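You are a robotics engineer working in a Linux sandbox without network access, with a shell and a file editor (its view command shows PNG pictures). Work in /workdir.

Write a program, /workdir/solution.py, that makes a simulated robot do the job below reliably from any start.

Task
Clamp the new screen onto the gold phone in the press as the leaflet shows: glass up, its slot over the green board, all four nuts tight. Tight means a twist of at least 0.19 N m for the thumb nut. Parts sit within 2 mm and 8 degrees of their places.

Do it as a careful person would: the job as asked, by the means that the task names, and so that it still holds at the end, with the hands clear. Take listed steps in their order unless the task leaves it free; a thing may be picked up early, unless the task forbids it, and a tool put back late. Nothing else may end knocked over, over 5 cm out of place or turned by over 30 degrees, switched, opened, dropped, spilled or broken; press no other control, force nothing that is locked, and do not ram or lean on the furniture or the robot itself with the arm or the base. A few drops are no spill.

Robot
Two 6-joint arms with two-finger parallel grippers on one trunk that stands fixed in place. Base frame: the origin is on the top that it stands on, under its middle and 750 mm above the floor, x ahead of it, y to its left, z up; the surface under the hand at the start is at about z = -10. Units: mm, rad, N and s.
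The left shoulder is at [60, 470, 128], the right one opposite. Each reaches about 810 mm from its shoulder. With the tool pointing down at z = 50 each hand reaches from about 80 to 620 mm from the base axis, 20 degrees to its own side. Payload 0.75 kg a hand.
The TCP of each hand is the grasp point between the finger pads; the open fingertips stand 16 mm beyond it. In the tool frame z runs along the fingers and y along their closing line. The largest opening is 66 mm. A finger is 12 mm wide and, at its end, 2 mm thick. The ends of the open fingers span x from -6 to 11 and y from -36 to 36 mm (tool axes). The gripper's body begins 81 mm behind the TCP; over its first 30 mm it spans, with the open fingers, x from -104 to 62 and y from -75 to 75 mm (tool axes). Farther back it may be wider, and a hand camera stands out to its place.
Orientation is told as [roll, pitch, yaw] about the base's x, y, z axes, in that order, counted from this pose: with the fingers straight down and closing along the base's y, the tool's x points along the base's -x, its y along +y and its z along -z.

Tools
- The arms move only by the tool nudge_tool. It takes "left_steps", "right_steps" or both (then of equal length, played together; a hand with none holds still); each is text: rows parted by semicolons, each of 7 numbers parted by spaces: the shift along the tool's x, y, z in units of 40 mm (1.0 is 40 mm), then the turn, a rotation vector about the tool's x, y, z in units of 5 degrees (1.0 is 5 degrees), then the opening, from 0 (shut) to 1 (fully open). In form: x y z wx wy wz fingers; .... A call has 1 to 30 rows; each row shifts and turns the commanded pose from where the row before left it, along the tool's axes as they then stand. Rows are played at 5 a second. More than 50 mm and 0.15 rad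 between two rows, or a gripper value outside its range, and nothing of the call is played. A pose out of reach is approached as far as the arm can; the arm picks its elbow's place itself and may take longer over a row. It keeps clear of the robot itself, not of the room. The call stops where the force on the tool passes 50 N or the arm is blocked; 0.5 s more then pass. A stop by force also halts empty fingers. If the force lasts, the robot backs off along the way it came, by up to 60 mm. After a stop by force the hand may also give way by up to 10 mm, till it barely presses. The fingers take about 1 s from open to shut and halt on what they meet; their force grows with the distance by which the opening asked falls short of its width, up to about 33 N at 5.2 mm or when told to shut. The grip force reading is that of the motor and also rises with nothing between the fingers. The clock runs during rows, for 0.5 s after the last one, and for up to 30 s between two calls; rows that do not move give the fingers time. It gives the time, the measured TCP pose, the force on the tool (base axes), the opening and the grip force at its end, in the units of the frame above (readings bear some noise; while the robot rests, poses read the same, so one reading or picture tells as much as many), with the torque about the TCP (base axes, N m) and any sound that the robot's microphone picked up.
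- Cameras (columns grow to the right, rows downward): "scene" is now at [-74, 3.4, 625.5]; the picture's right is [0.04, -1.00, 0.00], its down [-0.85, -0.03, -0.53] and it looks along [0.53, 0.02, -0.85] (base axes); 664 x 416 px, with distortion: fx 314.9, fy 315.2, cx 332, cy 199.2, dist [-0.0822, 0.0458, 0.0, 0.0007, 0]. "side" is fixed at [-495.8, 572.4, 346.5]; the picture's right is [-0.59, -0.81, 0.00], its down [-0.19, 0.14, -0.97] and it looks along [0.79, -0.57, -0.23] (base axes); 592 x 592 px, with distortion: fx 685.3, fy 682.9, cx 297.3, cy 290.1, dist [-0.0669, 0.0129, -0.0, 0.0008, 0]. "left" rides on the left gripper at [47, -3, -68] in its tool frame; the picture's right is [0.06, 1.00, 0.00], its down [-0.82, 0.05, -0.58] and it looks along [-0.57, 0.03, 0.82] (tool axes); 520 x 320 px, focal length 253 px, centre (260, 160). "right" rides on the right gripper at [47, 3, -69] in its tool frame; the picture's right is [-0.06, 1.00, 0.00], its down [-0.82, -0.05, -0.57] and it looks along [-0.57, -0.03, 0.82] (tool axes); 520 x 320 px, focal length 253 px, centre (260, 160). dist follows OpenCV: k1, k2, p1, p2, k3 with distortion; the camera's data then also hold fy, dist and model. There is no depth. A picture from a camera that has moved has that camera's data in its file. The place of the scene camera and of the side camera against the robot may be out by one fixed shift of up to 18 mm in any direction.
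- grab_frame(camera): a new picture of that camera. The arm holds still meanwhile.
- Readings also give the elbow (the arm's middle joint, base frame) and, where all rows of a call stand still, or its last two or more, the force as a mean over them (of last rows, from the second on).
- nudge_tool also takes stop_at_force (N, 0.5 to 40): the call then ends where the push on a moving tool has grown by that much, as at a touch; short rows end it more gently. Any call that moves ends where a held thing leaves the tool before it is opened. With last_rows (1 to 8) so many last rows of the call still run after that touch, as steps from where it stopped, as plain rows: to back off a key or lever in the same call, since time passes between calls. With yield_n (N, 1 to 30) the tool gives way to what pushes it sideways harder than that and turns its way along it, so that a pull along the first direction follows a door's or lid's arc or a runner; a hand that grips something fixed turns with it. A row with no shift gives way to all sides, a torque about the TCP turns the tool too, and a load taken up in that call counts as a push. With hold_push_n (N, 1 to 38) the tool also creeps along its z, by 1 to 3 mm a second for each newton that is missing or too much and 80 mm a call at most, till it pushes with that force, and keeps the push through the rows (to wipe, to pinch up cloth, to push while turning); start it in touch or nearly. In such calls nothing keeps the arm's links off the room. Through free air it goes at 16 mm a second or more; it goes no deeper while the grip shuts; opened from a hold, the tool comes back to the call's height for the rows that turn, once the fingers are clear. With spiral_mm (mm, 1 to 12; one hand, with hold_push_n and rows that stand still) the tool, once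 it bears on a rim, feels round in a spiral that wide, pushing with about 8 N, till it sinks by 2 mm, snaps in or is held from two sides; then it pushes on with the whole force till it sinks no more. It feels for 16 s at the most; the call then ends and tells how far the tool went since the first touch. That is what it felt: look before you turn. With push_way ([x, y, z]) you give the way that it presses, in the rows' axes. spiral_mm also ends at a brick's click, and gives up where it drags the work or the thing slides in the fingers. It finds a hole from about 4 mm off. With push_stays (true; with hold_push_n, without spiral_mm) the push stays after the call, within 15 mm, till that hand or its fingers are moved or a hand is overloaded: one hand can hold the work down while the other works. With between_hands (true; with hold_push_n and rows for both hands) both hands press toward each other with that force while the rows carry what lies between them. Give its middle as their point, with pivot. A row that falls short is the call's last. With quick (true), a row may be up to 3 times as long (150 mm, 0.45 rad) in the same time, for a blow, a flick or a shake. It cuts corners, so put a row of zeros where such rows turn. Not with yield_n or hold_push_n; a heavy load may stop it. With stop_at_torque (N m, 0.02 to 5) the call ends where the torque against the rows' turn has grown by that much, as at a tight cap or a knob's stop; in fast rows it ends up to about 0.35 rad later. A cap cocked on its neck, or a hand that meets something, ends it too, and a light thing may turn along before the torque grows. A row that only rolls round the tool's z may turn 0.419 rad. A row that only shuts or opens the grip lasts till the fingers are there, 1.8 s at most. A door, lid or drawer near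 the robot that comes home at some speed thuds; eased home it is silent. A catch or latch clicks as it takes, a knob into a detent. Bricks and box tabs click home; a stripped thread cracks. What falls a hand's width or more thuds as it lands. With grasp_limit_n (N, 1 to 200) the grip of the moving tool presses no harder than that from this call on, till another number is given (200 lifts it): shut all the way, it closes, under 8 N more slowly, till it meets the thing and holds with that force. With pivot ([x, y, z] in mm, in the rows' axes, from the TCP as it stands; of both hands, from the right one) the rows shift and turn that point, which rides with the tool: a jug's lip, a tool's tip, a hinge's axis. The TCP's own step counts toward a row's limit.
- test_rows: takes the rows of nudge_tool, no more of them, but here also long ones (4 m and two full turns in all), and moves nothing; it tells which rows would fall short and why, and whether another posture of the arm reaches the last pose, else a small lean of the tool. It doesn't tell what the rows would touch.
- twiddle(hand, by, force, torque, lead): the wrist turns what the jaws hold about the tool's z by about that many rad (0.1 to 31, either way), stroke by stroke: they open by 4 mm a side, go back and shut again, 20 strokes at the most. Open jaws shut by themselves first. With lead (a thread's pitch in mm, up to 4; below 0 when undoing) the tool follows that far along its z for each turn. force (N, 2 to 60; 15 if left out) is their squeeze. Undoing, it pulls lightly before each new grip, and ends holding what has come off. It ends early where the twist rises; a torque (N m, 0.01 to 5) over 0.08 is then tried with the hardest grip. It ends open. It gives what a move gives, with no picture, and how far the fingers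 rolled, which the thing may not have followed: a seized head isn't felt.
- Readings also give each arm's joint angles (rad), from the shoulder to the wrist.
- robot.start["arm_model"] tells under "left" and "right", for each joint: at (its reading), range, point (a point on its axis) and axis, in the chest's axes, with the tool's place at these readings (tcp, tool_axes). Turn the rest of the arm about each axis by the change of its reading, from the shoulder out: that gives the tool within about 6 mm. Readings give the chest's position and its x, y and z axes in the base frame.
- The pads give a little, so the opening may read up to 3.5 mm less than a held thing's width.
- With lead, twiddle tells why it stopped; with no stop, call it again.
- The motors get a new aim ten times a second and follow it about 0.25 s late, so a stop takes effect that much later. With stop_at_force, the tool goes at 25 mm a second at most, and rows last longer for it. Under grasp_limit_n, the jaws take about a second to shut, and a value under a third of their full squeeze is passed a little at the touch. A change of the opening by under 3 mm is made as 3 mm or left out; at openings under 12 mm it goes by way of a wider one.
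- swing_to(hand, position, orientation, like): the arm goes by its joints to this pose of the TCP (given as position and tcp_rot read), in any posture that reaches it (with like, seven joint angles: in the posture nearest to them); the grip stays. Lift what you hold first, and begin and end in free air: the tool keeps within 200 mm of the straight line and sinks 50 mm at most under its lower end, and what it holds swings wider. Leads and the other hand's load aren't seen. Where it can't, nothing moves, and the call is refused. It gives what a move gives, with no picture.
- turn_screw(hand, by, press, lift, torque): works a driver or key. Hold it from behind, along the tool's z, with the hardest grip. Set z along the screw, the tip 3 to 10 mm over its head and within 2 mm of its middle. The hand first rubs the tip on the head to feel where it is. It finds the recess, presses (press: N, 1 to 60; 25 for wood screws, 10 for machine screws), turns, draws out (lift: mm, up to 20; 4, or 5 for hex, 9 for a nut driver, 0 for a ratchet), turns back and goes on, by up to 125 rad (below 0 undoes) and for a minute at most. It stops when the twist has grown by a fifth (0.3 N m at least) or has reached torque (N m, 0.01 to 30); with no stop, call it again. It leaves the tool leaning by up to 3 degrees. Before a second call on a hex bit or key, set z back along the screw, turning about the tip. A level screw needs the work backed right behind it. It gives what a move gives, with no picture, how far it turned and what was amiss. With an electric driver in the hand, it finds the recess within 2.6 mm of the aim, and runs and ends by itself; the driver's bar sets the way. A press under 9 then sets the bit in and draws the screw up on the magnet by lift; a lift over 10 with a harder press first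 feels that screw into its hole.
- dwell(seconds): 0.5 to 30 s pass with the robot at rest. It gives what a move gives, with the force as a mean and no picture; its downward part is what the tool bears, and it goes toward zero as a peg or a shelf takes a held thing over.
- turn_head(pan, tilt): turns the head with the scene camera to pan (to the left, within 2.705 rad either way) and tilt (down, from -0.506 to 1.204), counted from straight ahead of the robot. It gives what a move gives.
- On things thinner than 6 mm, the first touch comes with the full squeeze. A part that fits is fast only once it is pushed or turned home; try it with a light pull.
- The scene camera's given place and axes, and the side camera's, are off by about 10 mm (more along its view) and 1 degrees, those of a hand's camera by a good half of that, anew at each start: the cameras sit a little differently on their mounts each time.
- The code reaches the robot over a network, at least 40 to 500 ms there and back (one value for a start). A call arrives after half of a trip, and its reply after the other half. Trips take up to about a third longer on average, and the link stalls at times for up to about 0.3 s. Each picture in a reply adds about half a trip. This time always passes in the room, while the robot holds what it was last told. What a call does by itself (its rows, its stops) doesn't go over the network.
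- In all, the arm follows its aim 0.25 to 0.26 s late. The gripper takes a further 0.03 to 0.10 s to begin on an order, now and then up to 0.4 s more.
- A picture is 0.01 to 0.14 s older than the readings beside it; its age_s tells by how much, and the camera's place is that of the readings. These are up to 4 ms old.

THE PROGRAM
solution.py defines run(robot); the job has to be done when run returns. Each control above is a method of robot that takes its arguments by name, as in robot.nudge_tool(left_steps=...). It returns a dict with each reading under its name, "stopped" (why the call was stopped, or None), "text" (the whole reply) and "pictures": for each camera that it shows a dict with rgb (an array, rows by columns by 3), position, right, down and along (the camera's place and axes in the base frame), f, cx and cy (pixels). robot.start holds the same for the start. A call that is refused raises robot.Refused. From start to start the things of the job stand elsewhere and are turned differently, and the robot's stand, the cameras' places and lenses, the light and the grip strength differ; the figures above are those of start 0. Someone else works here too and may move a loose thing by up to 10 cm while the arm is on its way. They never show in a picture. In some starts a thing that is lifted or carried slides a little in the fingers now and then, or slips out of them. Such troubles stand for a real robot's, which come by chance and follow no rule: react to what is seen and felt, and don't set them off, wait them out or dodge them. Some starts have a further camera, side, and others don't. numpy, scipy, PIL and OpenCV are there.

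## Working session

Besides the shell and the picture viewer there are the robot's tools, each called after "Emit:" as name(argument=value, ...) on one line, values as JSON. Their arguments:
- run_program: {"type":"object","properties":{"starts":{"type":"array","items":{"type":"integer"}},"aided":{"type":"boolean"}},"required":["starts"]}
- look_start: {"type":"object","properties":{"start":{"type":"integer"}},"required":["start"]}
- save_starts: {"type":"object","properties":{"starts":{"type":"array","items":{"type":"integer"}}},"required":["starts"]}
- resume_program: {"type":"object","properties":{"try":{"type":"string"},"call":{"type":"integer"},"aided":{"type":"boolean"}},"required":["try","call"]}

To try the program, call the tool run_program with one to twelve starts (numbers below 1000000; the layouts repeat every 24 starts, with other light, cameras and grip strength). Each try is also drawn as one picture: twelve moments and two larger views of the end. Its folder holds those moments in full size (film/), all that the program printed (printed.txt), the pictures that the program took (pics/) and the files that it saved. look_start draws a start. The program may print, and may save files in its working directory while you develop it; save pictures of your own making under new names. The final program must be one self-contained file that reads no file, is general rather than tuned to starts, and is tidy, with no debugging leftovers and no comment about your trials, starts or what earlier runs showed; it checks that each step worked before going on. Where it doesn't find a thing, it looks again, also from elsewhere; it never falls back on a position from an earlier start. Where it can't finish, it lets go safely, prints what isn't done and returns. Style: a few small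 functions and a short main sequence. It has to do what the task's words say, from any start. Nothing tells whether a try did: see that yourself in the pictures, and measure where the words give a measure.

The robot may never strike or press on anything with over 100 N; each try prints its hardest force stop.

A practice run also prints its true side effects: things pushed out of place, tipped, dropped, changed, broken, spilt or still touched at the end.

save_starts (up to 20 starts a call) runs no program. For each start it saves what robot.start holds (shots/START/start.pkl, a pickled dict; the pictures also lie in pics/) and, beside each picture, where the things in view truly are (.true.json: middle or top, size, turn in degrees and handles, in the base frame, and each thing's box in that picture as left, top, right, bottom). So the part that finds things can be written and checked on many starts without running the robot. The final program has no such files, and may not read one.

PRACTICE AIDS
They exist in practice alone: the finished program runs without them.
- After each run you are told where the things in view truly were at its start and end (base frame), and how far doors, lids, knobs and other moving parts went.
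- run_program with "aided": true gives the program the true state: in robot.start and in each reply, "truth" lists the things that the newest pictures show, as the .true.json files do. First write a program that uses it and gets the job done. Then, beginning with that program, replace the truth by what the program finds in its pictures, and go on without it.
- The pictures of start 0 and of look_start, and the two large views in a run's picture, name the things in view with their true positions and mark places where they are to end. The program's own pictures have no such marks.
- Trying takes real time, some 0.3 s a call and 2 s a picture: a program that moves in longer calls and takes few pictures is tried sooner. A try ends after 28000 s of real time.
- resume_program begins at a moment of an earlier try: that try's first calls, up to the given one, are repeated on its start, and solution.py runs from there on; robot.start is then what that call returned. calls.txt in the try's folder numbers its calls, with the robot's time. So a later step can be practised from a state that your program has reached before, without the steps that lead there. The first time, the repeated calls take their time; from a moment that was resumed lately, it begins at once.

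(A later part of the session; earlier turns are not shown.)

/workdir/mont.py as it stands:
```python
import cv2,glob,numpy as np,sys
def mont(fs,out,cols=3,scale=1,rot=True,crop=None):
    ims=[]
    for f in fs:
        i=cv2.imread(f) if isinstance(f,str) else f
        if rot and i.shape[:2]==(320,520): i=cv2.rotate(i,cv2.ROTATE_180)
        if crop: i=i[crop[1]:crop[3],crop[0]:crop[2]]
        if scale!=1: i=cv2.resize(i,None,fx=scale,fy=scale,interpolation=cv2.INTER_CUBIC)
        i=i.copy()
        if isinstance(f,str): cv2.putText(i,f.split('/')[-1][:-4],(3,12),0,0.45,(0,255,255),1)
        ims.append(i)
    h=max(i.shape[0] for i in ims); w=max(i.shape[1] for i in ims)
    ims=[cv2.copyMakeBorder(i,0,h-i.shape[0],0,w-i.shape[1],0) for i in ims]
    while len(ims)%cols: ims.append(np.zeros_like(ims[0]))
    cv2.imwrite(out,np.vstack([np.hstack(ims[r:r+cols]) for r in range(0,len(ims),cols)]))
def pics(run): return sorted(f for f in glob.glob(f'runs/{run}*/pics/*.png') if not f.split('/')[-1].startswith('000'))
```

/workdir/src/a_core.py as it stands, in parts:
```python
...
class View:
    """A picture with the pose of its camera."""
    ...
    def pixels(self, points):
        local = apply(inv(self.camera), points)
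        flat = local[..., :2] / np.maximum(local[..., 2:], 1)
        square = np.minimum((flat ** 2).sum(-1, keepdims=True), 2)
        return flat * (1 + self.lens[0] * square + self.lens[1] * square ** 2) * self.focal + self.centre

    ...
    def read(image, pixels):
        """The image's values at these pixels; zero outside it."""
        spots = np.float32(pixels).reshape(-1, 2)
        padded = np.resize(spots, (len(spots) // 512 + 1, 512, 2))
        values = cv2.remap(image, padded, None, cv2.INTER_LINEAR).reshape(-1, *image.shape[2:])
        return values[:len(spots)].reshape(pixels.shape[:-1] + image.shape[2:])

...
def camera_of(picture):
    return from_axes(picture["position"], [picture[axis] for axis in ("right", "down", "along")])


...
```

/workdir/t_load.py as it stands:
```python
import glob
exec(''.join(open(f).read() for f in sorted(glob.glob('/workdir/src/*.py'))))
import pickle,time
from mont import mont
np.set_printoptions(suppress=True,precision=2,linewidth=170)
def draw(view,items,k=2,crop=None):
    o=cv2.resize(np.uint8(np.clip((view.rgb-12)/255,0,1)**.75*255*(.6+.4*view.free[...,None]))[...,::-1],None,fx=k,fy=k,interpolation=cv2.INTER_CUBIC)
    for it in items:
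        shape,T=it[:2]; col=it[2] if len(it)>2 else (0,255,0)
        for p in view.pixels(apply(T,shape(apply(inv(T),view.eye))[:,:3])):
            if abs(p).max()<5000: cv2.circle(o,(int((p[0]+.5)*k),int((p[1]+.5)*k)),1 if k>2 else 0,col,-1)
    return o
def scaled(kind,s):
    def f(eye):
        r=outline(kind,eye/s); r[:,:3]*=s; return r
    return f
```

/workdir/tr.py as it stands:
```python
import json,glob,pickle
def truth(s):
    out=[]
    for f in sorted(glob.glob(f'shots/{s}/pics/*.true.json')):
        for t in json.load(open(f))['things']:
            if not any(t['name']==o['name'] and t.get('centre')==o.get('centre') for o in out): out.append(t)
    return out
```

```bash
cd /workdir && cat ba3.py fing.py cal1.py; sed -n 1,60p runs/007_start0/calls.txt | cut -c1-200; ls runs/007_start0 runs/007_start0/pics | head -30
```

```text
from ef import *
from scipy.optimize import least_squares
np.set_printoptions(suppress=True,precision=2,linewidth=160)
O=pickle.load(open('ba2.pkl','rb'))
R0=np.diag([-1.,1,-1])
def rot(rpy): return Rot.from_euler('xyz',rpy).as_matrix()@R0
# geometry per start by schur elimination
for st,D in O.items():
    H=np.zeros((12,12));bb=np.zeros(12)
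    for l in D['log']:
        if not l['good']: continue
        v,n,ok=l['obs']; R,t=l['R'],l['t']; eye=-R.T@t
        def f(x):
            E=press(eye,G0+x[6:]); return (((proj(E[:,:3],R@Rot.from_rotvec(x[:3]).as_matrix(),t+x[3:6])-v)*n).sum(1))[ok]
        r=f(np.zeros(18)); J=np.array([(f(np.eye(18)[j]*1e-4)-r)/1e-4 for j in range(18)]).T
        w=1/np.sqrt(1+(r/.5)**2); J*=w[:,None]; r=r*w
        Q=np.eye(len(r))-J[:,:6]@np.linalg.pinv(J[:,:6]); A=Q@J[:,6:]
        H+=A.T@A; bb+=A.T@r
    H[9,9]+=1e6;H[10,10]+=1e6
    print(st,G0-np.linalg.solve(H,bb),sum(l['good'] for l in D['log']))
def fk(m,q,frames=False):
    p=np.array(m['tcp']);R=np.array(m['tool_axes']).T
    R=Rot.from_matrix(R).as_matrix()
    for j in range(6,-1,-1):
        if j==2: continue
        a=np.array(m['axis'][j]); Q=Rot.from_rotvec(a/np.linalg.norm(a)*(q[j]-m['at'][j])).as_matrix(); c=np.array(m['point'][j]); p=c+Q@(p-c); R=Q@R
    return p+[0,0,128],R
def ik(m,p,R,q):
    s=least_squares(lambda x:np.r_[fk(m,x)[0]-p,100*Rot.from_matrix(fk(m,x)[1]@R.T).as_rotvec(),x[2]],q); return s.x
for st,D in O.items():
  for h in('right','left'):
    L=[l for l in D['log'] if l['hand']==h and l['good']]; m=D['model'][h]
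    for l in L:
        r=l['r']; l['q']=ik(m,np.array(r[h+'_position']),rot(r[h+'_tcp_rot']),np.array(r[h+'_joint angles']))
        l['qc']=ik(m,*l['cmd'],l['q'])
        p=l['pic']; l['C']=np.array([p['right'],p['down'],p['along']])
    dq=np.array([l['q']-l['r'][h+'_joint angles'] for l in L]); e=np.array([l['qc']-l['q'] for l in L])
    l=L[0]; p,R=fk(m,l['q']); cp=R.T@(l['pic']['position']-p); cR=Rot.from_matrix(R.T@l['C'].T).as_matrix()
    def res(x,prior=True):
        out=[]
        for l in L:
            p,R=fk(m,l['q']+np.insert(x[:6],2,0))
            pos=p+R@(cp+x[6:9]); C=R@Rot.from_rotvec(x[9:12]).as_matrix()@cR
            dr=Rot.from_matrix(l['Ct'].T@C.T).as_rotvec()
            # residual at the press centre
            c=np.array(D['base']['centre'],float)-[0,0,20]
            out+=[C@l['Ct']@(c-l['pos'])+pos-c-x[12:15],np.degrees(dr)*3]
        return np.concatenate(out+([x[:6]/.05,x[6:9]/5,x[9:12]/.01,x[12:15]/.5] if prior else []))
    s=least_squares(res,np.zeros(15)); r=res(s.x,False).reshape(-1,6)
    print(st,h,'dq',np.degrees(s.x[:6]),'cam',s.x[6:9],np.degrees(s.x[9:12]),'res',r.std(0)/[1,1,1,3,3,3])
    print('    ik-read',dq.std(0)*1000,' cmd-q min',e.min(0)*1000,'max',e.max(0)*1000)
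    for l,x in zip(L,r): l['res']=x
print(cp,cR)
pickle.dump(O,open('ba3.pkl','wb'))
from ef import *
from scipy.optimize import least_squares
from mont import mont
np.set_printoptions(suppress=True,precision=2,linewidth=160)
R0=np.diag([-1.,1,-1])
def rot(rpy): return Rot.from_euler('xyz',rpy).as_matrix()@R0
F0=np.array([8.5,-1.5,16,0,1.7,-.35,.09,.21,.40,16])
def fing(w,g=F0):
    E=[]
    for s in(1,-1):
        ni=np.array([g[0],s*(w/2+g[3]),g[2]]); fi=np.array([g[1],s*(w/2+g[3]),g[9]]); no=ni+[0,s*g[4],0]
        fu=fi+36*np.array([g[5],s*g[6],-1]); nu=no+36*np.array([g[7],s*g[8],-1])
        for a,b,n in((nu,no,24),(no,ni,2),(ni,fi,10),(fi,fu,24)):
            e=seg(a,b,n,1) if s<0 else seg(b,a,n,1)
            e[:,6]=-1; E.append(e)
    return np.vstack(E)
def nominal(r,h,p):
    R=rot(r[h+'_tcp_rot']); C=Rot.from_matrix(np.array([p['right'],p['down'],p['along']])@R).as_matrix()
    return C,R.T@(p['position']-np.array(r[h+'_position']))
def coarse(im,C,c,w):
    E=fing(w); g=np.log(im.mean(2)+10); best=(-9,None)
    for dx in range(-18,19,2):
      for dy in range(-18,19,2):
        for dz in range(-18,19,3):
            t=-C@(c+[dx,dy,dz]); u,n=pn(E,C,t)
            s=np.clip(samp(g,(u-3*n)[:,None])-samp(g,(u+3*n)[:,None]),-.5,.5).mean()
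            if s>best[0]: best=(s,c+[dx,dy,dz])
    return best[1]
mask=np.ones((320,520),'f4'); mask[:2]=mask[-2:]=0; mask[:,:2]=mask[:,-2:]=0
if __name__=='__main__':
    groups=[]
    for st in(0,12):
        L=pickle.load(open(f'runs/007_start{st}/log.pkl','rb'))['log']
        for h in('right','left'):
            ls=[l for l in L if l['tag']=='fingers' and l['hand']==h][::-1]
            print([l['r'][h+'_width'] for l in ls])
            groups.append(dict(n=(st,h,'m'),v=[(l['pic']['rgb'],l['r'][h+'_width']) for l in ls if l['r'][h+'_width']>20],nom=nominal(ls[0]['r'],h,ls[0]['pic'])))
    for st in range(1,24):
        if st==12: continue
        d=pickle.load(open(f'shots/{st}/start.pkl','rb'))
        for h in('right','left'): groups.append(dict(n=(st,h),v=[(d['pictures'][h]['rgb'],d[h+'_width'])],nom=nominal(d,h,d['pictures'][h]),f=d['pictures'][h]['f'],sh=d['pictures'][h]['rgb'].shape))
    print(set((g.get('f'),g.get('sh')) for g in groups))
    print(np.array([np.r_[g['nom'][1],g['nom'][0][2]] for g in groups[:10]]))
    for g in groups:
        g['v']=[(cv2.GaussianBlur(i.astype('f4'),(0,0),.7),w) for i,w in g['v']]
        g['x']=np.r_[0,0,0,coarse(g['v'][0][0],*g['nom'],g['v'][0][1])-g['nom'][1]]
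    pickle.dump(groups,open('fing.pkl','wb'))
from ba4 import *
NOM={'right':(Rot.from_rotvec([-0.4689,-0.4979,1.5741]).as_matrix(),np.array([46.1,2.78,-67.53])),'left':(Rot.from_rotvec([-0.4901,-0.4617,1.4593]).as_matrix(),np.array([46.2,-3.08,-68.62]))}
def qcam(m,l):
    h=l['hand'];cR,cp=NOM[h];p=l['pic']; C=np.array([p['right'],p['down'],p['along']])
    R=Rot.from_matrix(C.T).as_matrix()@cR.T; return ik(m,p['position']-R@cp,R,np.array(l['r'][h+'_joint angles']))
def cam(m,h,q,x):
    cR,cp=NOM[h]; p,R=fk(m,q+np.insert(x[:6],2,0)); return p+R@(cp+x[6:9]),R@Rot.from_rotvec(x[9:12]).as_matrix()@cR
if __name__=='__main__':
  W={}
  for st in(0,12):
    D=O[st]; W[st]=pickle.load(open(f'runs/007_start{st}/log.pkl','rb'))
    for h in('right','left'):
        L=[l for l in D['log'] if l['hand']==h and l['good']]; m=D['model'][h]
        for l in L: l['qcam']=qcam(m,l)
        def res(x):
            out=[]
            for l in L:
                pos,C=cam(m,h,l['qcam'],x); c=np.array(D['base']['centre'],float)-[0,0,20]
                out+=[C@l['Ct']@(c-l['pos'])+pos-c-x[12:15],np.degrees(Rot.from_matrix(l['Ct'].T@C.T).as_rotvec())*3]
            return np.concatenate(out+[x[:6]/.05,x[6:9]/5,x[9:12]/.01,x[12:15]/.5])
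        x=least_squares(res,np.zeros(15)).x
        for l in W[st]['log']:
            if l['hand']==h: l['qcam']=qcam(m,l); l['pos'],l['C']=cam(m,h,l['qcam'],x); l['x']=x
  pickle.dump(W,open('cal1.pkl','wb'))
1 1.9 s nudge_tool
2 4.7 s nudge_tool
3 6.3 s nudge_tool
4 6.5 s grab_frame
5 8.2 s nudge_tool
6 8.5 s grab_frame
7 10.2 s nudge_tool
8 10.5 s grab_frame
9 12.2 s nudge_tool
10 12.4 s grab_frame
11 15.6 s nudge_tool
12 15.8 s grab_frame
13 17.7 s nudge_tool
14 18.0 s grab_frame
15 19.8 s nudge_tool
16 20.0 s grab_frame
17 21.9 s nudge_tool
18 22.2 s grab_frame
19 23.9 s nudge_tool
20 24.1 s grab_frame
21 26.5 s nudge_tool
22 26.7 s grab_frame
23 31.1 s nudge_tool
24 33.6 s nudge_tool
25 33.9 s grab_frame
26 36.3 s nudge_tool
27 36.6 s grab_frame
28 39.3 s nudge_tool
29 39.6 s grab_frame
30 41.7 s nudge_tool
31 41.9 s grab_frame
32 44.7 s nudge_tool
33 45.0 s grab_frame
34 47.1 s nudge_tool
35 47.3 s grab_frame
36 49.4 s nudge_tool
37 49.7 s grab_frame
38 51.8 s nudge_tool
39 52.1 s grab_frame
40 57.5 s nudge_tool
41 61.6 s nudge_tool
42 65.6 s nudge_tool
43 65.8 s grab_frame
44 67.5 s nudge_tool
45 67.8 s grab_frame
46 69.5 s nudge_tool
47 73.5 s nudge_tool
48 73.8 s grab_frame
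49 75.5 s nudge_tool
50 75.8 s grab_frame
51 77.5 s nudge_tool
52 77.8 s grab_frame
53 79.7 s nudge_tool
54 81.7 s nudge_tool
55 82.0 s grab_frame
56 83.7 s nudge_tool
57 84.0 s grab_frame
58 85.7 s nudge_tool
59 85.9 s grab_frame
60 87.8 s nudge_tool
runs/007_start0:
calls.txt
film
film.png
log.pkl
pics
printed.txt
solution.py

runs/007_start0/pics:
000_left.json
000_left.png
000_right.json
000_right.png
000_scene.json
000_scene.png
000_side.json
000_side.png
005_left.json
005_left.png
007_left.json
007_left.png
009_left.json
009_left.png
012_left.json
012_left.png
014_left.json
014_left.png
017_right.json
017_right.png
```

View /workdir/start0/pics/000_scene.png

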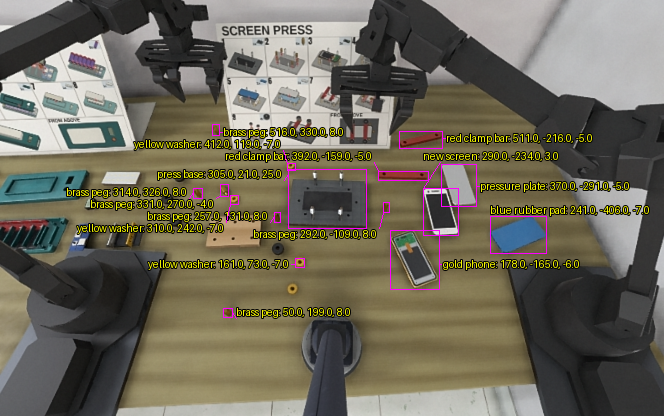

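```bash
cd /workdir && cat > t2.py <<'E'
from t_load import *
W=pickle.load(open('cal1.pkl','rb'))
for st in(0,12):
    D=W[st]; print(st,D['truth'][0]['size'],D['truth'][0]['foot_top_z'])
    for t in D['truth']: print('   ',t['name'],t['centre'],t['size'],t['foot_top_z'],t['tilt'])
    for i,l in enumerate(D['log']):
        print(i,l['hand'],l['tag'],l['pos'].round(0),end=' | ')
    print()
E
python t2.py; cat runs/007_start0/solution.py
```

```text
0 [173.0, 119.0, 69.0] [-10.0, 59.0]
    press base [305.0, 21.0, 25.0] [173.0, 119.0, 69.0] [-10.0, 59.0] 0
    brass peg [257.0, 131.0, 8.0] [12.0, 12.0, 35.0] [-10.0, 25.0] 0
    brass peg [331.0, 270.0, -4.0] [12.0, 12.0, 35.0] [-12.0, 4.0] 90
    brass peg [314.0, 326.0, 8.0] [12.0, 12.0, 35.0] [-10.0, 25.0] 0
    brass peg [50.0, 199.0, 8.0] [12.0, 12.0, 35.0] [-10.0, 25.0] 0
    brass peg [516.0, 330.0, 8.0] [12.0, 12.0, 35.0] [-10.0, 25.0] 0
    brass peg [292.0, -109.0, 8.0] [12.0, 12.0, 35.0] [-10.0, 25.0] 0
    gold phone [178.0, -165.0, -6.0] [119.0, 57.0, 8.0] [-10.0, -2.0] 0
    new screen [290.0, -234.0, 3.0] [119.0, 56.0, 2.0] [2.0, 4.0] 0
    blue rubber pad [241.0, -406.0, -7.0] [118.0, 56.0, 6.0] [-10.0, -4.0] 0
    pressure plate [370.0, -291.0, -5.0] [118.0, 56.0, 10.0] [-10.0, 0.0] 0
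    red clamp bar [511.0, -216.0, -5.0] [17.0, 117.0, 10.0] [-10.0, 0.0] 0
    red clamp bar [392.0, -159.0, -5.0] [17.0, 117.0, 10.0] [-10.0, 0.0] 0
    yellow washer [310.0, 242.0, -7.0] [19.0, 19.0, 6.0] [-10.0, -4.0] 0
    yellow washer [412.0, 119.0, -7.0] [19.0, 19.0, 6.0] [-10.0, -4.0] 0
    yellow washer [161.0, 73.0, -7.0] [19.0, 19.0, 6.0] [-10.0, -4.0] 0
0 left fingers [280. 326. 217.] | 1 left fingers [280. 325. 217.] | 2 left fingers [280. 326. 217.] | 3 left fingers [280. 326. 217.] | 4 left fingers [280. 326. 217.] | 5 right fingers [ 279. -331.  207.] | 6 right fingers [ 279. -331.  207.] | 7 right fingers [ 279. -331.  207.] | 8 right fingers [ 279. -331.  207.] | 9 right fingers [ 279. -331.  207.] | 10 right other [ 355. -141.  141.] | 11 right other [ 355. -141.  141.] | 12 right other [ 355. -141.  142.] | 13 right other [ 355. -141.  142.] | 14 right other [ 355. -141.  142.] | 15 right other [ 355. -141.  142.] | 16 right other [ 355. -141.  142.] | 17 right other [ 355. -141.  142.] | 18 right press base [306.  65. 201.] | 19 right press base [308.  84. 162.] | 20 right brass peg [ 242. -110.  195.] | 21 right brass peg [ 226. -113.  157.] | 22 right brass peg [ 246. -112.  122.] | 23 right gold phone [ 135. -186.  197.] | 24 right gold phone [ 116. -191.  161.] | 25 right gold phone [ 133. -183.  121.] | 26 right new screen [ 236. -244.  198.] | 27 right new screen [ 222. -242.  163.] | 28 right new screen [ 239. -239.  121.] | 29 right blue rubber pad [ 218. -359.  197.] | 30 right blue rubber pad [ 211. -341.  160.] | 31 right blue rubber pad [ 219. -357.  118.] | 32 right pressure plate [ 316. -302.  196.] | 33 right pressure plate [ 301. -302.  159.] | 34 right pressure plate [ 319. -296.  118.] | 35 right red clamp bar [ 489. -174.  201.] |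 36 right red clamp bar [ 487. -157.  166.] | 37 right red clamp bar [ 494. -171.  126.] | 38 right red clamp bar [ 392. -113.  193.] | 39 right red clamp bar [393. -95. 166.] | 40 right red clamp bar [ 392. -111.  124.] | 41 left press base [300.  74. 210.] | 42 left press base [299.  90. 161.] | 43 left brass peg [202. 127. 206.] | 44 left brass peg [184. 129. 172.] | 45 left brass peg [202. 129. 132.] | 46 left brass peg [278. 266. 210.] | 47 left brass peg [259. 269. 172.] | 48 left brass peg [277. 266. 133.] | 49 left brass peg [261. 323. 209.] | 50 left brass peg [242. 325. 169.] | 51 left brass peg [262. 323. 133.] | 52 left brass peg [ -1. 203. 203.] | 53 left brass peg [-22. 200. 168.] | 54 left brass peg [ -3. 198. 127.] | 55 left brass peg [460. 328. 213.] | 56 left brass peg [445. 330. 165.] | 57 left brass peg [461. 328. 135.] | 58 left yellow washer [260. 239. 210.] | 59 left yellow washer [240. 238. 172.] | 60 left yellow washer [257. 238. 133.] | 61 left yellow washer [359. 119. 211.] | 62 left yellow washer [342. 117. 165.] | 63 left yellow washer [358. 115. 134.] | 64 left yellow washer [108.  70. 205.] | 65 left yellow washer [ 91.  72. 171.] | 66 left yellow washer [108.  71. 131.] | 
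12 [192.0, 132.0, 76.0] [-7.0, 69.0]
    press base [254.0, -18.0, 31.0] [192.0, 132.0, 76.0] [-7.0, 69.0] 0
    brass peg [302.0, 374.0, 12.0] [13.0, 13.0, 38.0] [-7.0, 31.0] 0
    brass peg [323.0, 211.0, 12.0] [13.0, 13.0, 38.0] [-7.0, 31.0] 0
    brass peg [112.0, 212.0, 12.0] [13.0, 13.0, 38.0] [-7.0, 31.0] 0
    brass peg [269.0, 341.0, 12.0] [13.0, 13.0, 38.0] [-7.0, 31.0] 0
    brass peg [312.0, 93.0, 12.0] [13.0, 13.0, 38.0] [-7.0, 31.0] 0
    brass peg [144.0, 16.0, 12.0] [13.0, 13.0, 38.0] [-7.0, 31.0] 0
    gold phone [65.0, -163.0, -3.0] [132.0, 63.0, 9.0] [-7.0, 1.0] 0
    new screen [236.0, -192.0, 5.0] [132.0, 62.0, 3.0] [4.0, 6.0] 0
    blue rubber pad [326.0, -425.0, -4.0] [131.0, 62.0, 6.0] [-7.0, -1.0] 0
    pressure plate [516.0, -262.0, -2.0] [131.0, 62.0, 11.0] [-7.0, 3.0] 0
    red clamp bar [413.0, -24.0, -2.0] [19.0, 130.0, 11.0] [-7.0, 3.0] 0
    red clamp bar [380.0, -216.0, -2.0] [19.0, 130.0, 11.0] [-7.0, 3.0] 0
    yellow washer [386.0, 153.0, -4.0] [21.0, 21.0, 6.0] [-7.0, -1.0] 0
    yellow washer [93.0, -35.0, -4.0] [21.0, 21.0, 6.0] [-7.0, -1.0] 0
    yellow washer [331.0, 137.0, -4.0] [21.0, 21.0, 6.0] [-7.0, -1.0] 0
0 left fingers [287. 331. 215.] | 1 left fingers [287. 331. 215.] | 2 left fingers [287. 331. 215.] | 3 left fingers [287. 331. 215.] | 4 left fingers [287. 331. 215.] | 5 right fingers [ 284. -327.  213.] | 6 right fingers [ 284. -328.  213.] | 7 right fingers [ 284. -327.  214.] | 8 right fingers [ 285. -328.  213.] | 9 right fingers [ 285. -328.  213.] | 10 right press base [258.  15. 210.] | 11 right press base [261.  35. 171.] | 12 right brass peg [109.  14. 206.] | 13 right brass peg [ 89.  16. 174.] | 14 right gold phone [  40. -195.  205.] | 15 right gold phone [  29. -212.  166.] | 16 right gold phone [  39. -195.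  129.] | 17 right new screen [ 192. -187.  208.] | 18 right new screen [ 178. -182.  173.] | 19 right new screen [ 197. -183.  131.] | 20 right blue rubber pad [ 313. -464.  200.] | 21 right blue rubber pad [ 314. -482.  165.] | 22 right blue rubber pad [ 317. -465.  124.] | 23 right pressure plate [ 495. -235.  210.] | 24 right pressure plate [ 486. -216.  175.] | 25 right pressure plate [ 495. -228.  133.] | 26 right red clamp bar [ 378. -179.  206.] | 27 right red clamp bar [ 377. -162.  173.] | 28 right red clamp bar [ 377. -179.  132.] | 29 left press base [260.  29. 211.] | 30 left press base [257.  44. 161.] | 31 left brass peg [256. 374. 207.] | 32 left brass peg [237. 375. 167.] | 33 left brass peg [256. 373. 129.] | 34 left brass peg [279. 220. 210.] | 35 left brass peg [263. 217. 173.] | 36 left brass peg [281. 215. 131.] | 37 left brass peg [ 71. 216. 207.] | 38 left brass peg [ 52. 218. 170.] | 39 left brass peg [ 70. 217. 128.] | 40 left brass peg [220. 344. 206.] | 41 left brass peg [206. 343. 170.] | 42 left brass peg [224. 341. 129.] | 43 left brass peg [273. 102. 209.] | 44 left brass peg [255. 100. 170.] | 45 left brass peg [274.  98. 132.] | 46 left brass peg [110.  24. 210.] | 47 left brass peg [ 92.  21. 174.] | 48 left yellow washer [342. 161. 210.] | 49 left yellow washer [327. 160. 168.] | 50 left yellow washer [344. 158. 130.] | 51 left yellow washer [291. 143. 205.] | 52 left yellow washer [271. 144. 164.] | 53 left yellow washer [288. 142. 130.] | 
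import numpy as np, cv2, time, pickle
from scipy.spatial.transform import Rotation as Rot
R0=np.diag([-1.,1,-1])
def rot(rpy): return Rot.from_euler('xyz',rpy).as_matrix()@R0
def rows_to(p0,Ra,p1,Rb,g):
    rv=Rot.from_matrix(Ra.T@Rb).as_rotvec()
    n=int(max(1,np.ceil(np.linalg.norm(p1-p0)/35),np.ceil(np.linalg.norm(rv)/0.12)))
    out=[];R=Ra
    for i in range(n):
        d=R.T@(p1-p0)/n/40
        out.append(' '.join('%.5f'%v for v in [*d,*(np.degrees(rv)/n/5),g]))
        R=R@Rot.from_rotvec(rv/n).as_matrix()
    return '; '.join(out)
def run(robot):
    r=robot.start
    log=[]
    cmd={h:(np.array(r[h+'_position']),rot(r[h+'_tcp_rot'])) for h in('left','right')}
    def snap(h,tag):
        q=robot.grab_frame(camera=h)
        log.append(dict(hand=h,tag=tag,cmd=cmd.get(h),r={k:v for k,v in r.items() if k not in('text','truth','pictures')},pic=q['pictures'][h]))
    def go(h,p,rpy,g=1,tag=None):
        nonlocal r
        p=np.array(p,float)
        r=robot.nudge_tool(**{h+'_steps':rows_to(*cmd[h],p,rot(rpy),g)+('; 0 0 0 0 0 0 %g'%g)*2})
        cmd[h]=(p,rot(rpy))
        if np.linalg.norm(p-r[h+'_position'])>15: cmd[h]=(np.array(r[h+'_position']),rot(r[h+'_tcp_rot']))
        if tag: snap(h,tag)
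    T=r['truth']
    b=[t for t in T if t['name']=='press base'][0]
    z0=b['foot_top_z'][0]
    go('left',[330,330,150],[0,0,0])
    go('right',[330,-330,150],[0,0,0])
    for h in('left','right'):
        for g in(.75,.5,.25,0,1): go(h,cmd[h][0],[0,0,0],g,'fingers')
    if z0==-10:
        go('right',[350,-60,140],[0,-0.9,1.57])
        for yaw in (0,.785,1.57,2.4):
            for g in (1,.2):
                go('left',[350,90,150],[0,0,yaw],g); snap('right','other')
        go('left',[330,330,150],[0,0,0])
        go('right',[330,-330,150],[0,0,0])
    for h,sg in(('right',-1),('left',1)):
        for t in T:
            c=np.array(t['centre']); d=np.hypot(c[0]-60,c[1]-470*sg)
            if d>560 or (c[1]*sg<-20 and t is not b) or c[0]<120 and abs(c[1])<130: continue
            yaw=np.radians((t['yaw']+(90 if 'bar' in t['name'] else 0)+90)%180-90) if t['size'][0]+t['size'][1]>100 else 0
            go(h,[c[0],c[1],z0+150],[0,0,yaw],tag=t['name'])
            go(h,[c[0]-20*np.cos(yaw),c[1]-20*np.sin(yaw),z0+110],[0,0,yaw],tag=t['name'])
            if t is not b and np.hypot(*(c-b['centre'])[:2])>120: go(h,[c[0],c[1],z0+68],[0,0,yaw],tag=t['name'])
            go(h,[c[0],c[1],z0+150],[0,0,yaw])
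        go(h,[300,350*sg,200],[0,0,0])
    pickle.dump(dict(log=log,model=robot.start['arm_model'],truth=T),open('log.pkl','wb'))
```

```bash
cd /workdir && cat > t3.py <<'E'
from tr import truth
import numpy as np
L=np.array([60,470]);R=np.array([60,-470])
for s in range(24):
    T=truth(s); b=[t for t in T if t['name']=='press base'][0]; c=np.array(b['centre'][:2])
    dl,dr=np.linalg.norm(c-L),np.linalg.norm(c-R)
    o=[]
    for t in T:
        p=np.array(t['centre'][:2]); a,r=np.linalg.norm(p-L),np.linalg.norm(p-R)
        k={'brass peg':'p','yellow washer':'w','gold phone':'PH','new screen':'SC','blue rubber pad':'PAD','pressure plate':'PL','red clamp bar':'B'}.get(t['name'])
        if k and r>560: o.append('%s%d/%d'%(k,a,r))
    print(s,c,b['yaw'],'L%d R%d'%(dl,dr),' '.join(o))
E
python t3.py
```

```text
0 [305.  21.] -90.0 L511 R548 p392/632 p336/788 p291/835 p271/669 p477/920 w338/754 w497/686
1 [ 211. -217.] 5.0 L703 R294 p518/599 p437/619 w613/622 w524/600
2 [179.  31.] -174.0 L454 R514 p598/653 p236/739 p407/645 p430/872 p234/796 w144/796 w284/858 w417/694
3 [229.  64.] 1.0 L439 R560 p426/750 p227/818 p388/729 p415/793 p454/804 w370/883 w194/859 w304/798
4 [245. -78.] -95.0 L578 R433 p486/724 p271/680 p457/633 p561/563 p412/674 w325/752
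5 [168. -61.] -109.0 L541 R423 p460/623 p347/608 p312/753 p500/600 p204/743 p380/725 w431/701 w460/745
6 [258. -45.] 5.0 L551 R468 p371/725 p396/850 p537/590 p697/563 p491/602 w258/715 w455/736 w494/674
7 [275. -86.] -98.0 L596 R440 p479/637 p494/673 p365/589 w281/660 w338/727
8 [288. -22.] -91.0 L542 R502 p497/782 p424/694 p470/644 B583/596 w335/841 w498/732
9 [ 263. -115.] -92.0 L619 R408 p362/611 p494/711 p390/571 p553/605 w359/585 w412/747 w475/766
10 [287.  31.] -85.0 L494 R550 p346/735 p356/609 p489/740 p294/846 B522/640 w414/755 w166/774
11 [286. -55.] -96.0 L571 R472 p411/739 p471/752 p334/849 p428/796 p358/802 w584/629
12 [254. -18.] -90.0 L525 R491 p260/878 p369/730 p263/683 p245/837 p453/616 B607/568 w454/703 w429/664
13 [297. -30.] -92.0 L553 R499 p421/567 p390/872 p635/592 p489/692 p551/746 w474/744 w463/645
14 [ 280. -117.] -79.0 L626 R415 p428/708 p278/715 p309/742 p475/740
15 [191. -33.] 171.0 L519 R456 p613/561 p555/597 p336/604 p469/739 p316/893 w229/737 w314/766 w514/687
16 [227. -18.] -92.0 L515 R481 p361/593 p495/658 p484/824 p392/666 w323/817 w431/884
17 [283. -45.] -92.0 L561 R479 p457/641 p582/561 p340/600 p610/634 w332/608 w324/628
18 [301.  -6.] -94.0 L533 R522 p483/676 p442/734 p559/618 p384/760 w487/737 w244/852
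19 [247.   2.] -94.0 L503 R507 p551/638 p467/743 p396/705 p430/720 p303/654 p329/901 B649/573 w418/816
20 [201.  17.] -137.0 L474 R507 p479/618 p378/750 p376/821 p332/858 p349/730 p480/695 B540/622 w309/631 w350/738 w381/889
21 [258. -29.] -89.0 L536 R483 p264/854 p504/683 p325/616 p289/682 w275/665 w535/600 w489/654
22 [294.  11.] -89.0 L515 R534 p419/773 p526/640 p239/702 p325/859 B609/599 w334/639 w330/803
23 [341. -26.] 81.0 L570 R525 p431/797 p511/775 p241/823 w310/670 w300/641 w450/647
```

```bash
cd /workdir && cat > t4.py <<'E'
from t_load import *
from tr import truth
import json
ims=[]
for s in range(24):
    im=cv2.imread(f'shots/{s}/pics/000_scene.png')
    ims.append(im[110:340,150:400])
mont(ims,'v/a.png',6,scale=1.25,rot=False)
E
python t4.py
```

```text
(no output)
```

View /workdir/v/a.png

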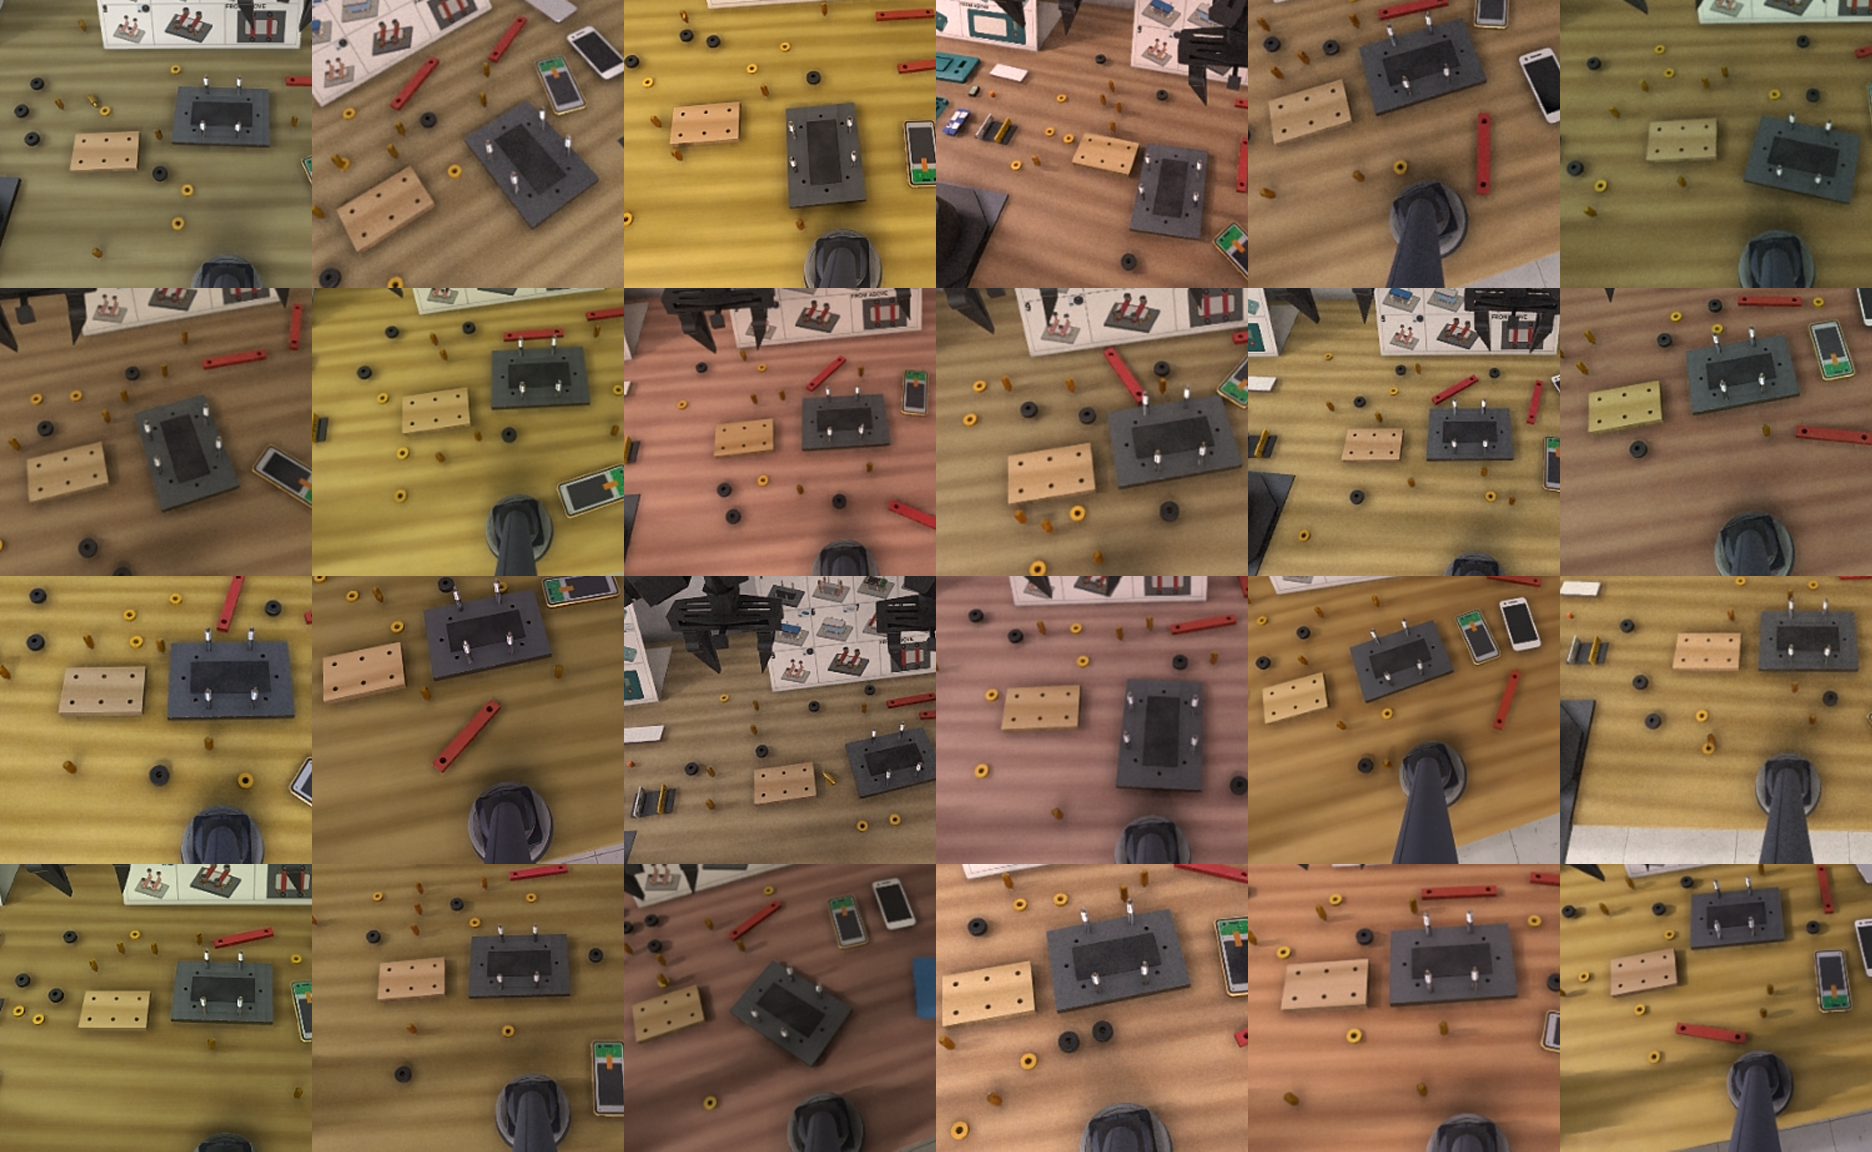

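```bash
cd /workdir && cat > t5.py <<'E'
from t_load import *
from tr import truth
ims=[]
for s in range(24):
    d=pickle.load(open(f'shots/{s}/start.pkl','rb')); p=d['pictures']['scene']
    v=View(p,camera_of(p)); T=truth(s); z=T[0]['foot_top_z'][0]
    X,Y=np.meshgrid(np.arange(700,-100,-3.5),np.arange(700,-700,-3.5),indexing='ij')
    im=np.uint8(np.clip(v.read(v.rgb,v.pixels(np.stack([X,Y,0*X+z],-1)))-12,0,255))[...,::-1].copy()
    for x in(0,470): cv2.line(im,(0,int((700-x)/3.5)),(400,int((700-x)/3.5)),(0,255,0),1)
    for y in(-200,0,200,400): cv2.line(im,(int((700-y)/3.5),0),(int((700-y)/3.5),70),(255,0,0),1)
    cv2.putText(im,str(s),(3,14),0,.5,(0,255,255),1)
    ims.append(im)
mont(ims,'v/a.png',4,rot=False)
E
python t5.py
```

```text
(no output)
```

View /workdir/v/a.png

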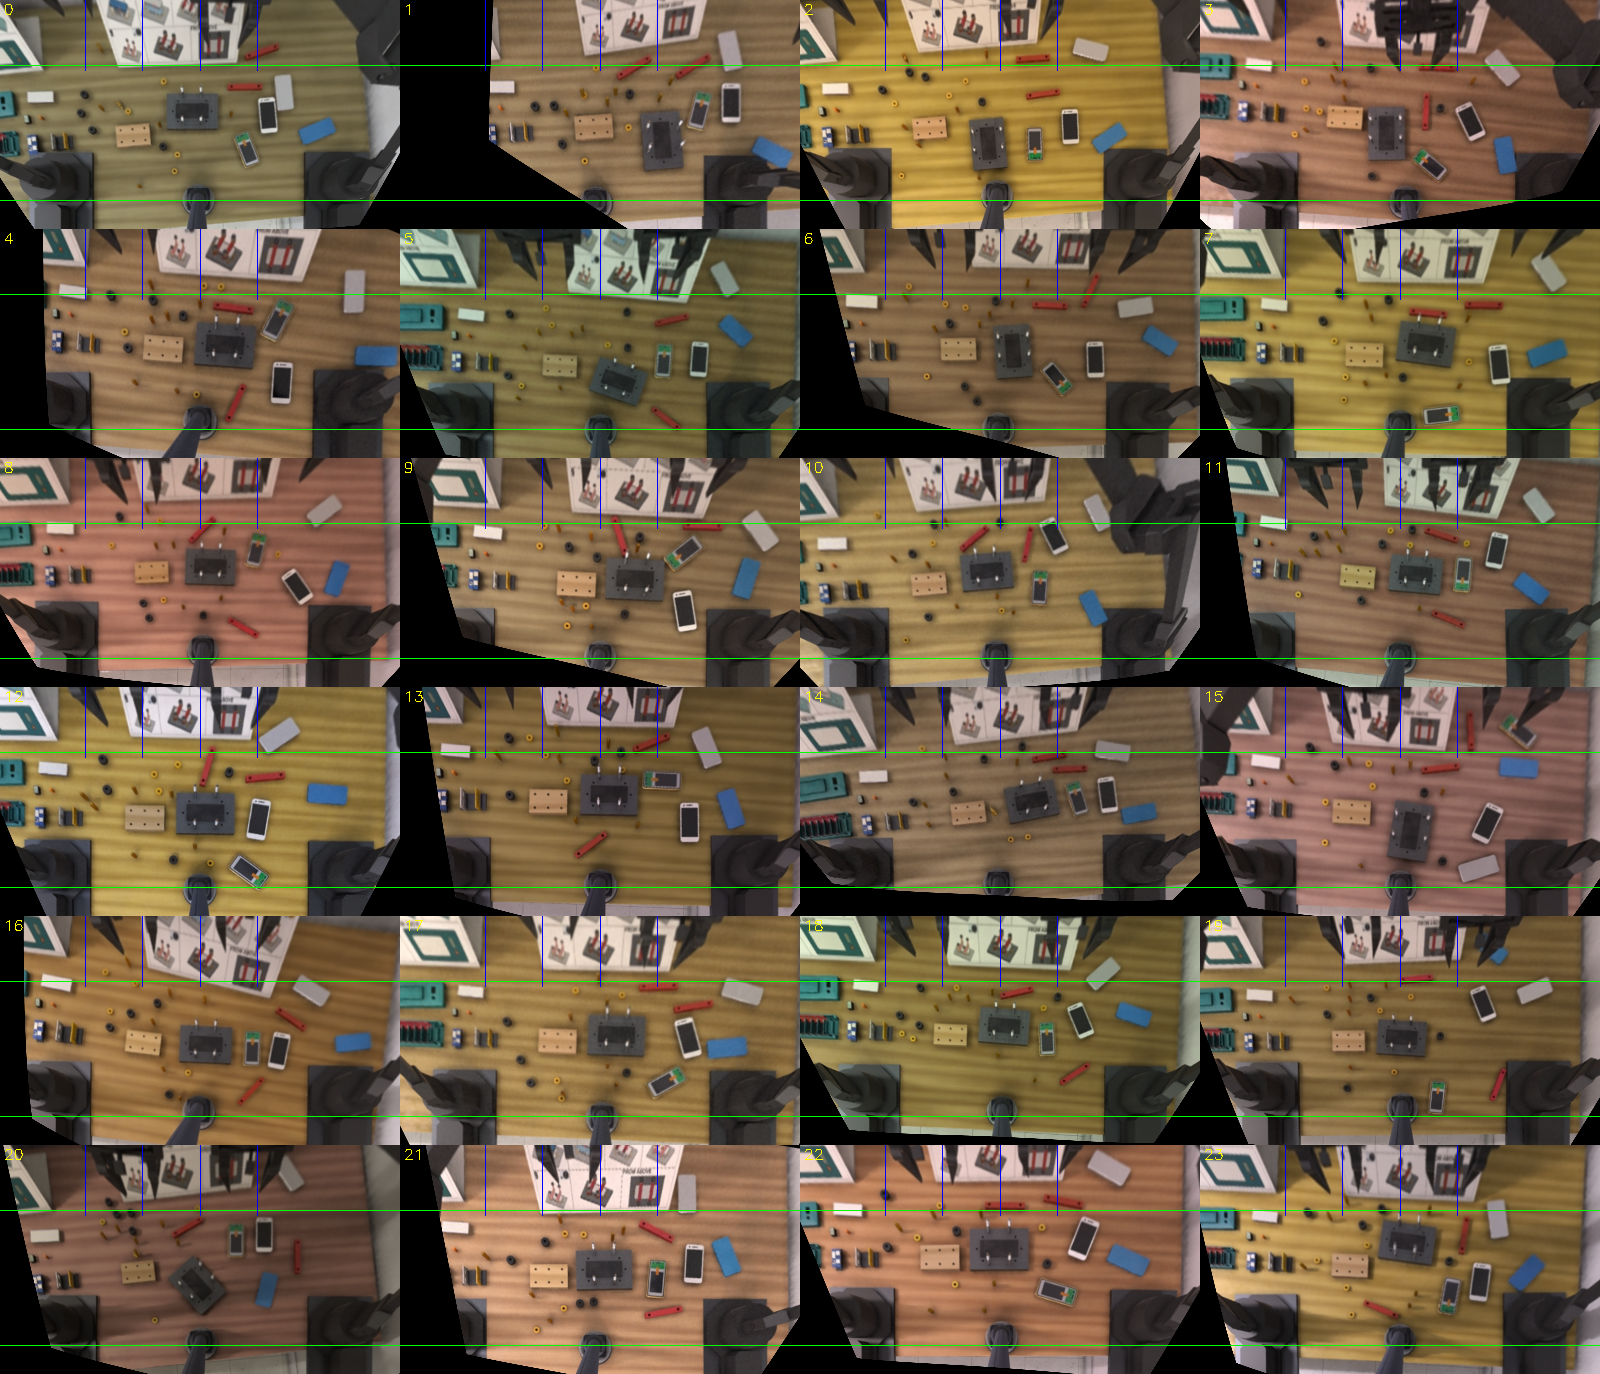

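```bash
cd /workdir && cat > t6.py <<'E'
from t_load import *
W=pickle.load(open('cal1.pkl','rb'))
L=W[0]['log']
ims=[L[i]['pic']['rgb'][::-1,::-1,::-1].copy() for i in (10,12,14,16)]
ims=[np.uint8((i/255.)**.55*255) for i in ims]
a=cv2.imread('start0/pics/000_side.png'); a=np.uint8((a/255.)**.6*255)
ims.append(cv2.resize(a[90:330,60:450],(520,320)))
a=cv2.imread('shots/14/pics/000_scene.png'); a=np.uint8((a/255.)**.55*255)
ims.append(cv2.resize(a[0:200,150:475],(520,320)))
mont(ims,'v/a.png',3,rot=False,scale=1.2)
E
python t6.py
```

```text
(no output)
```

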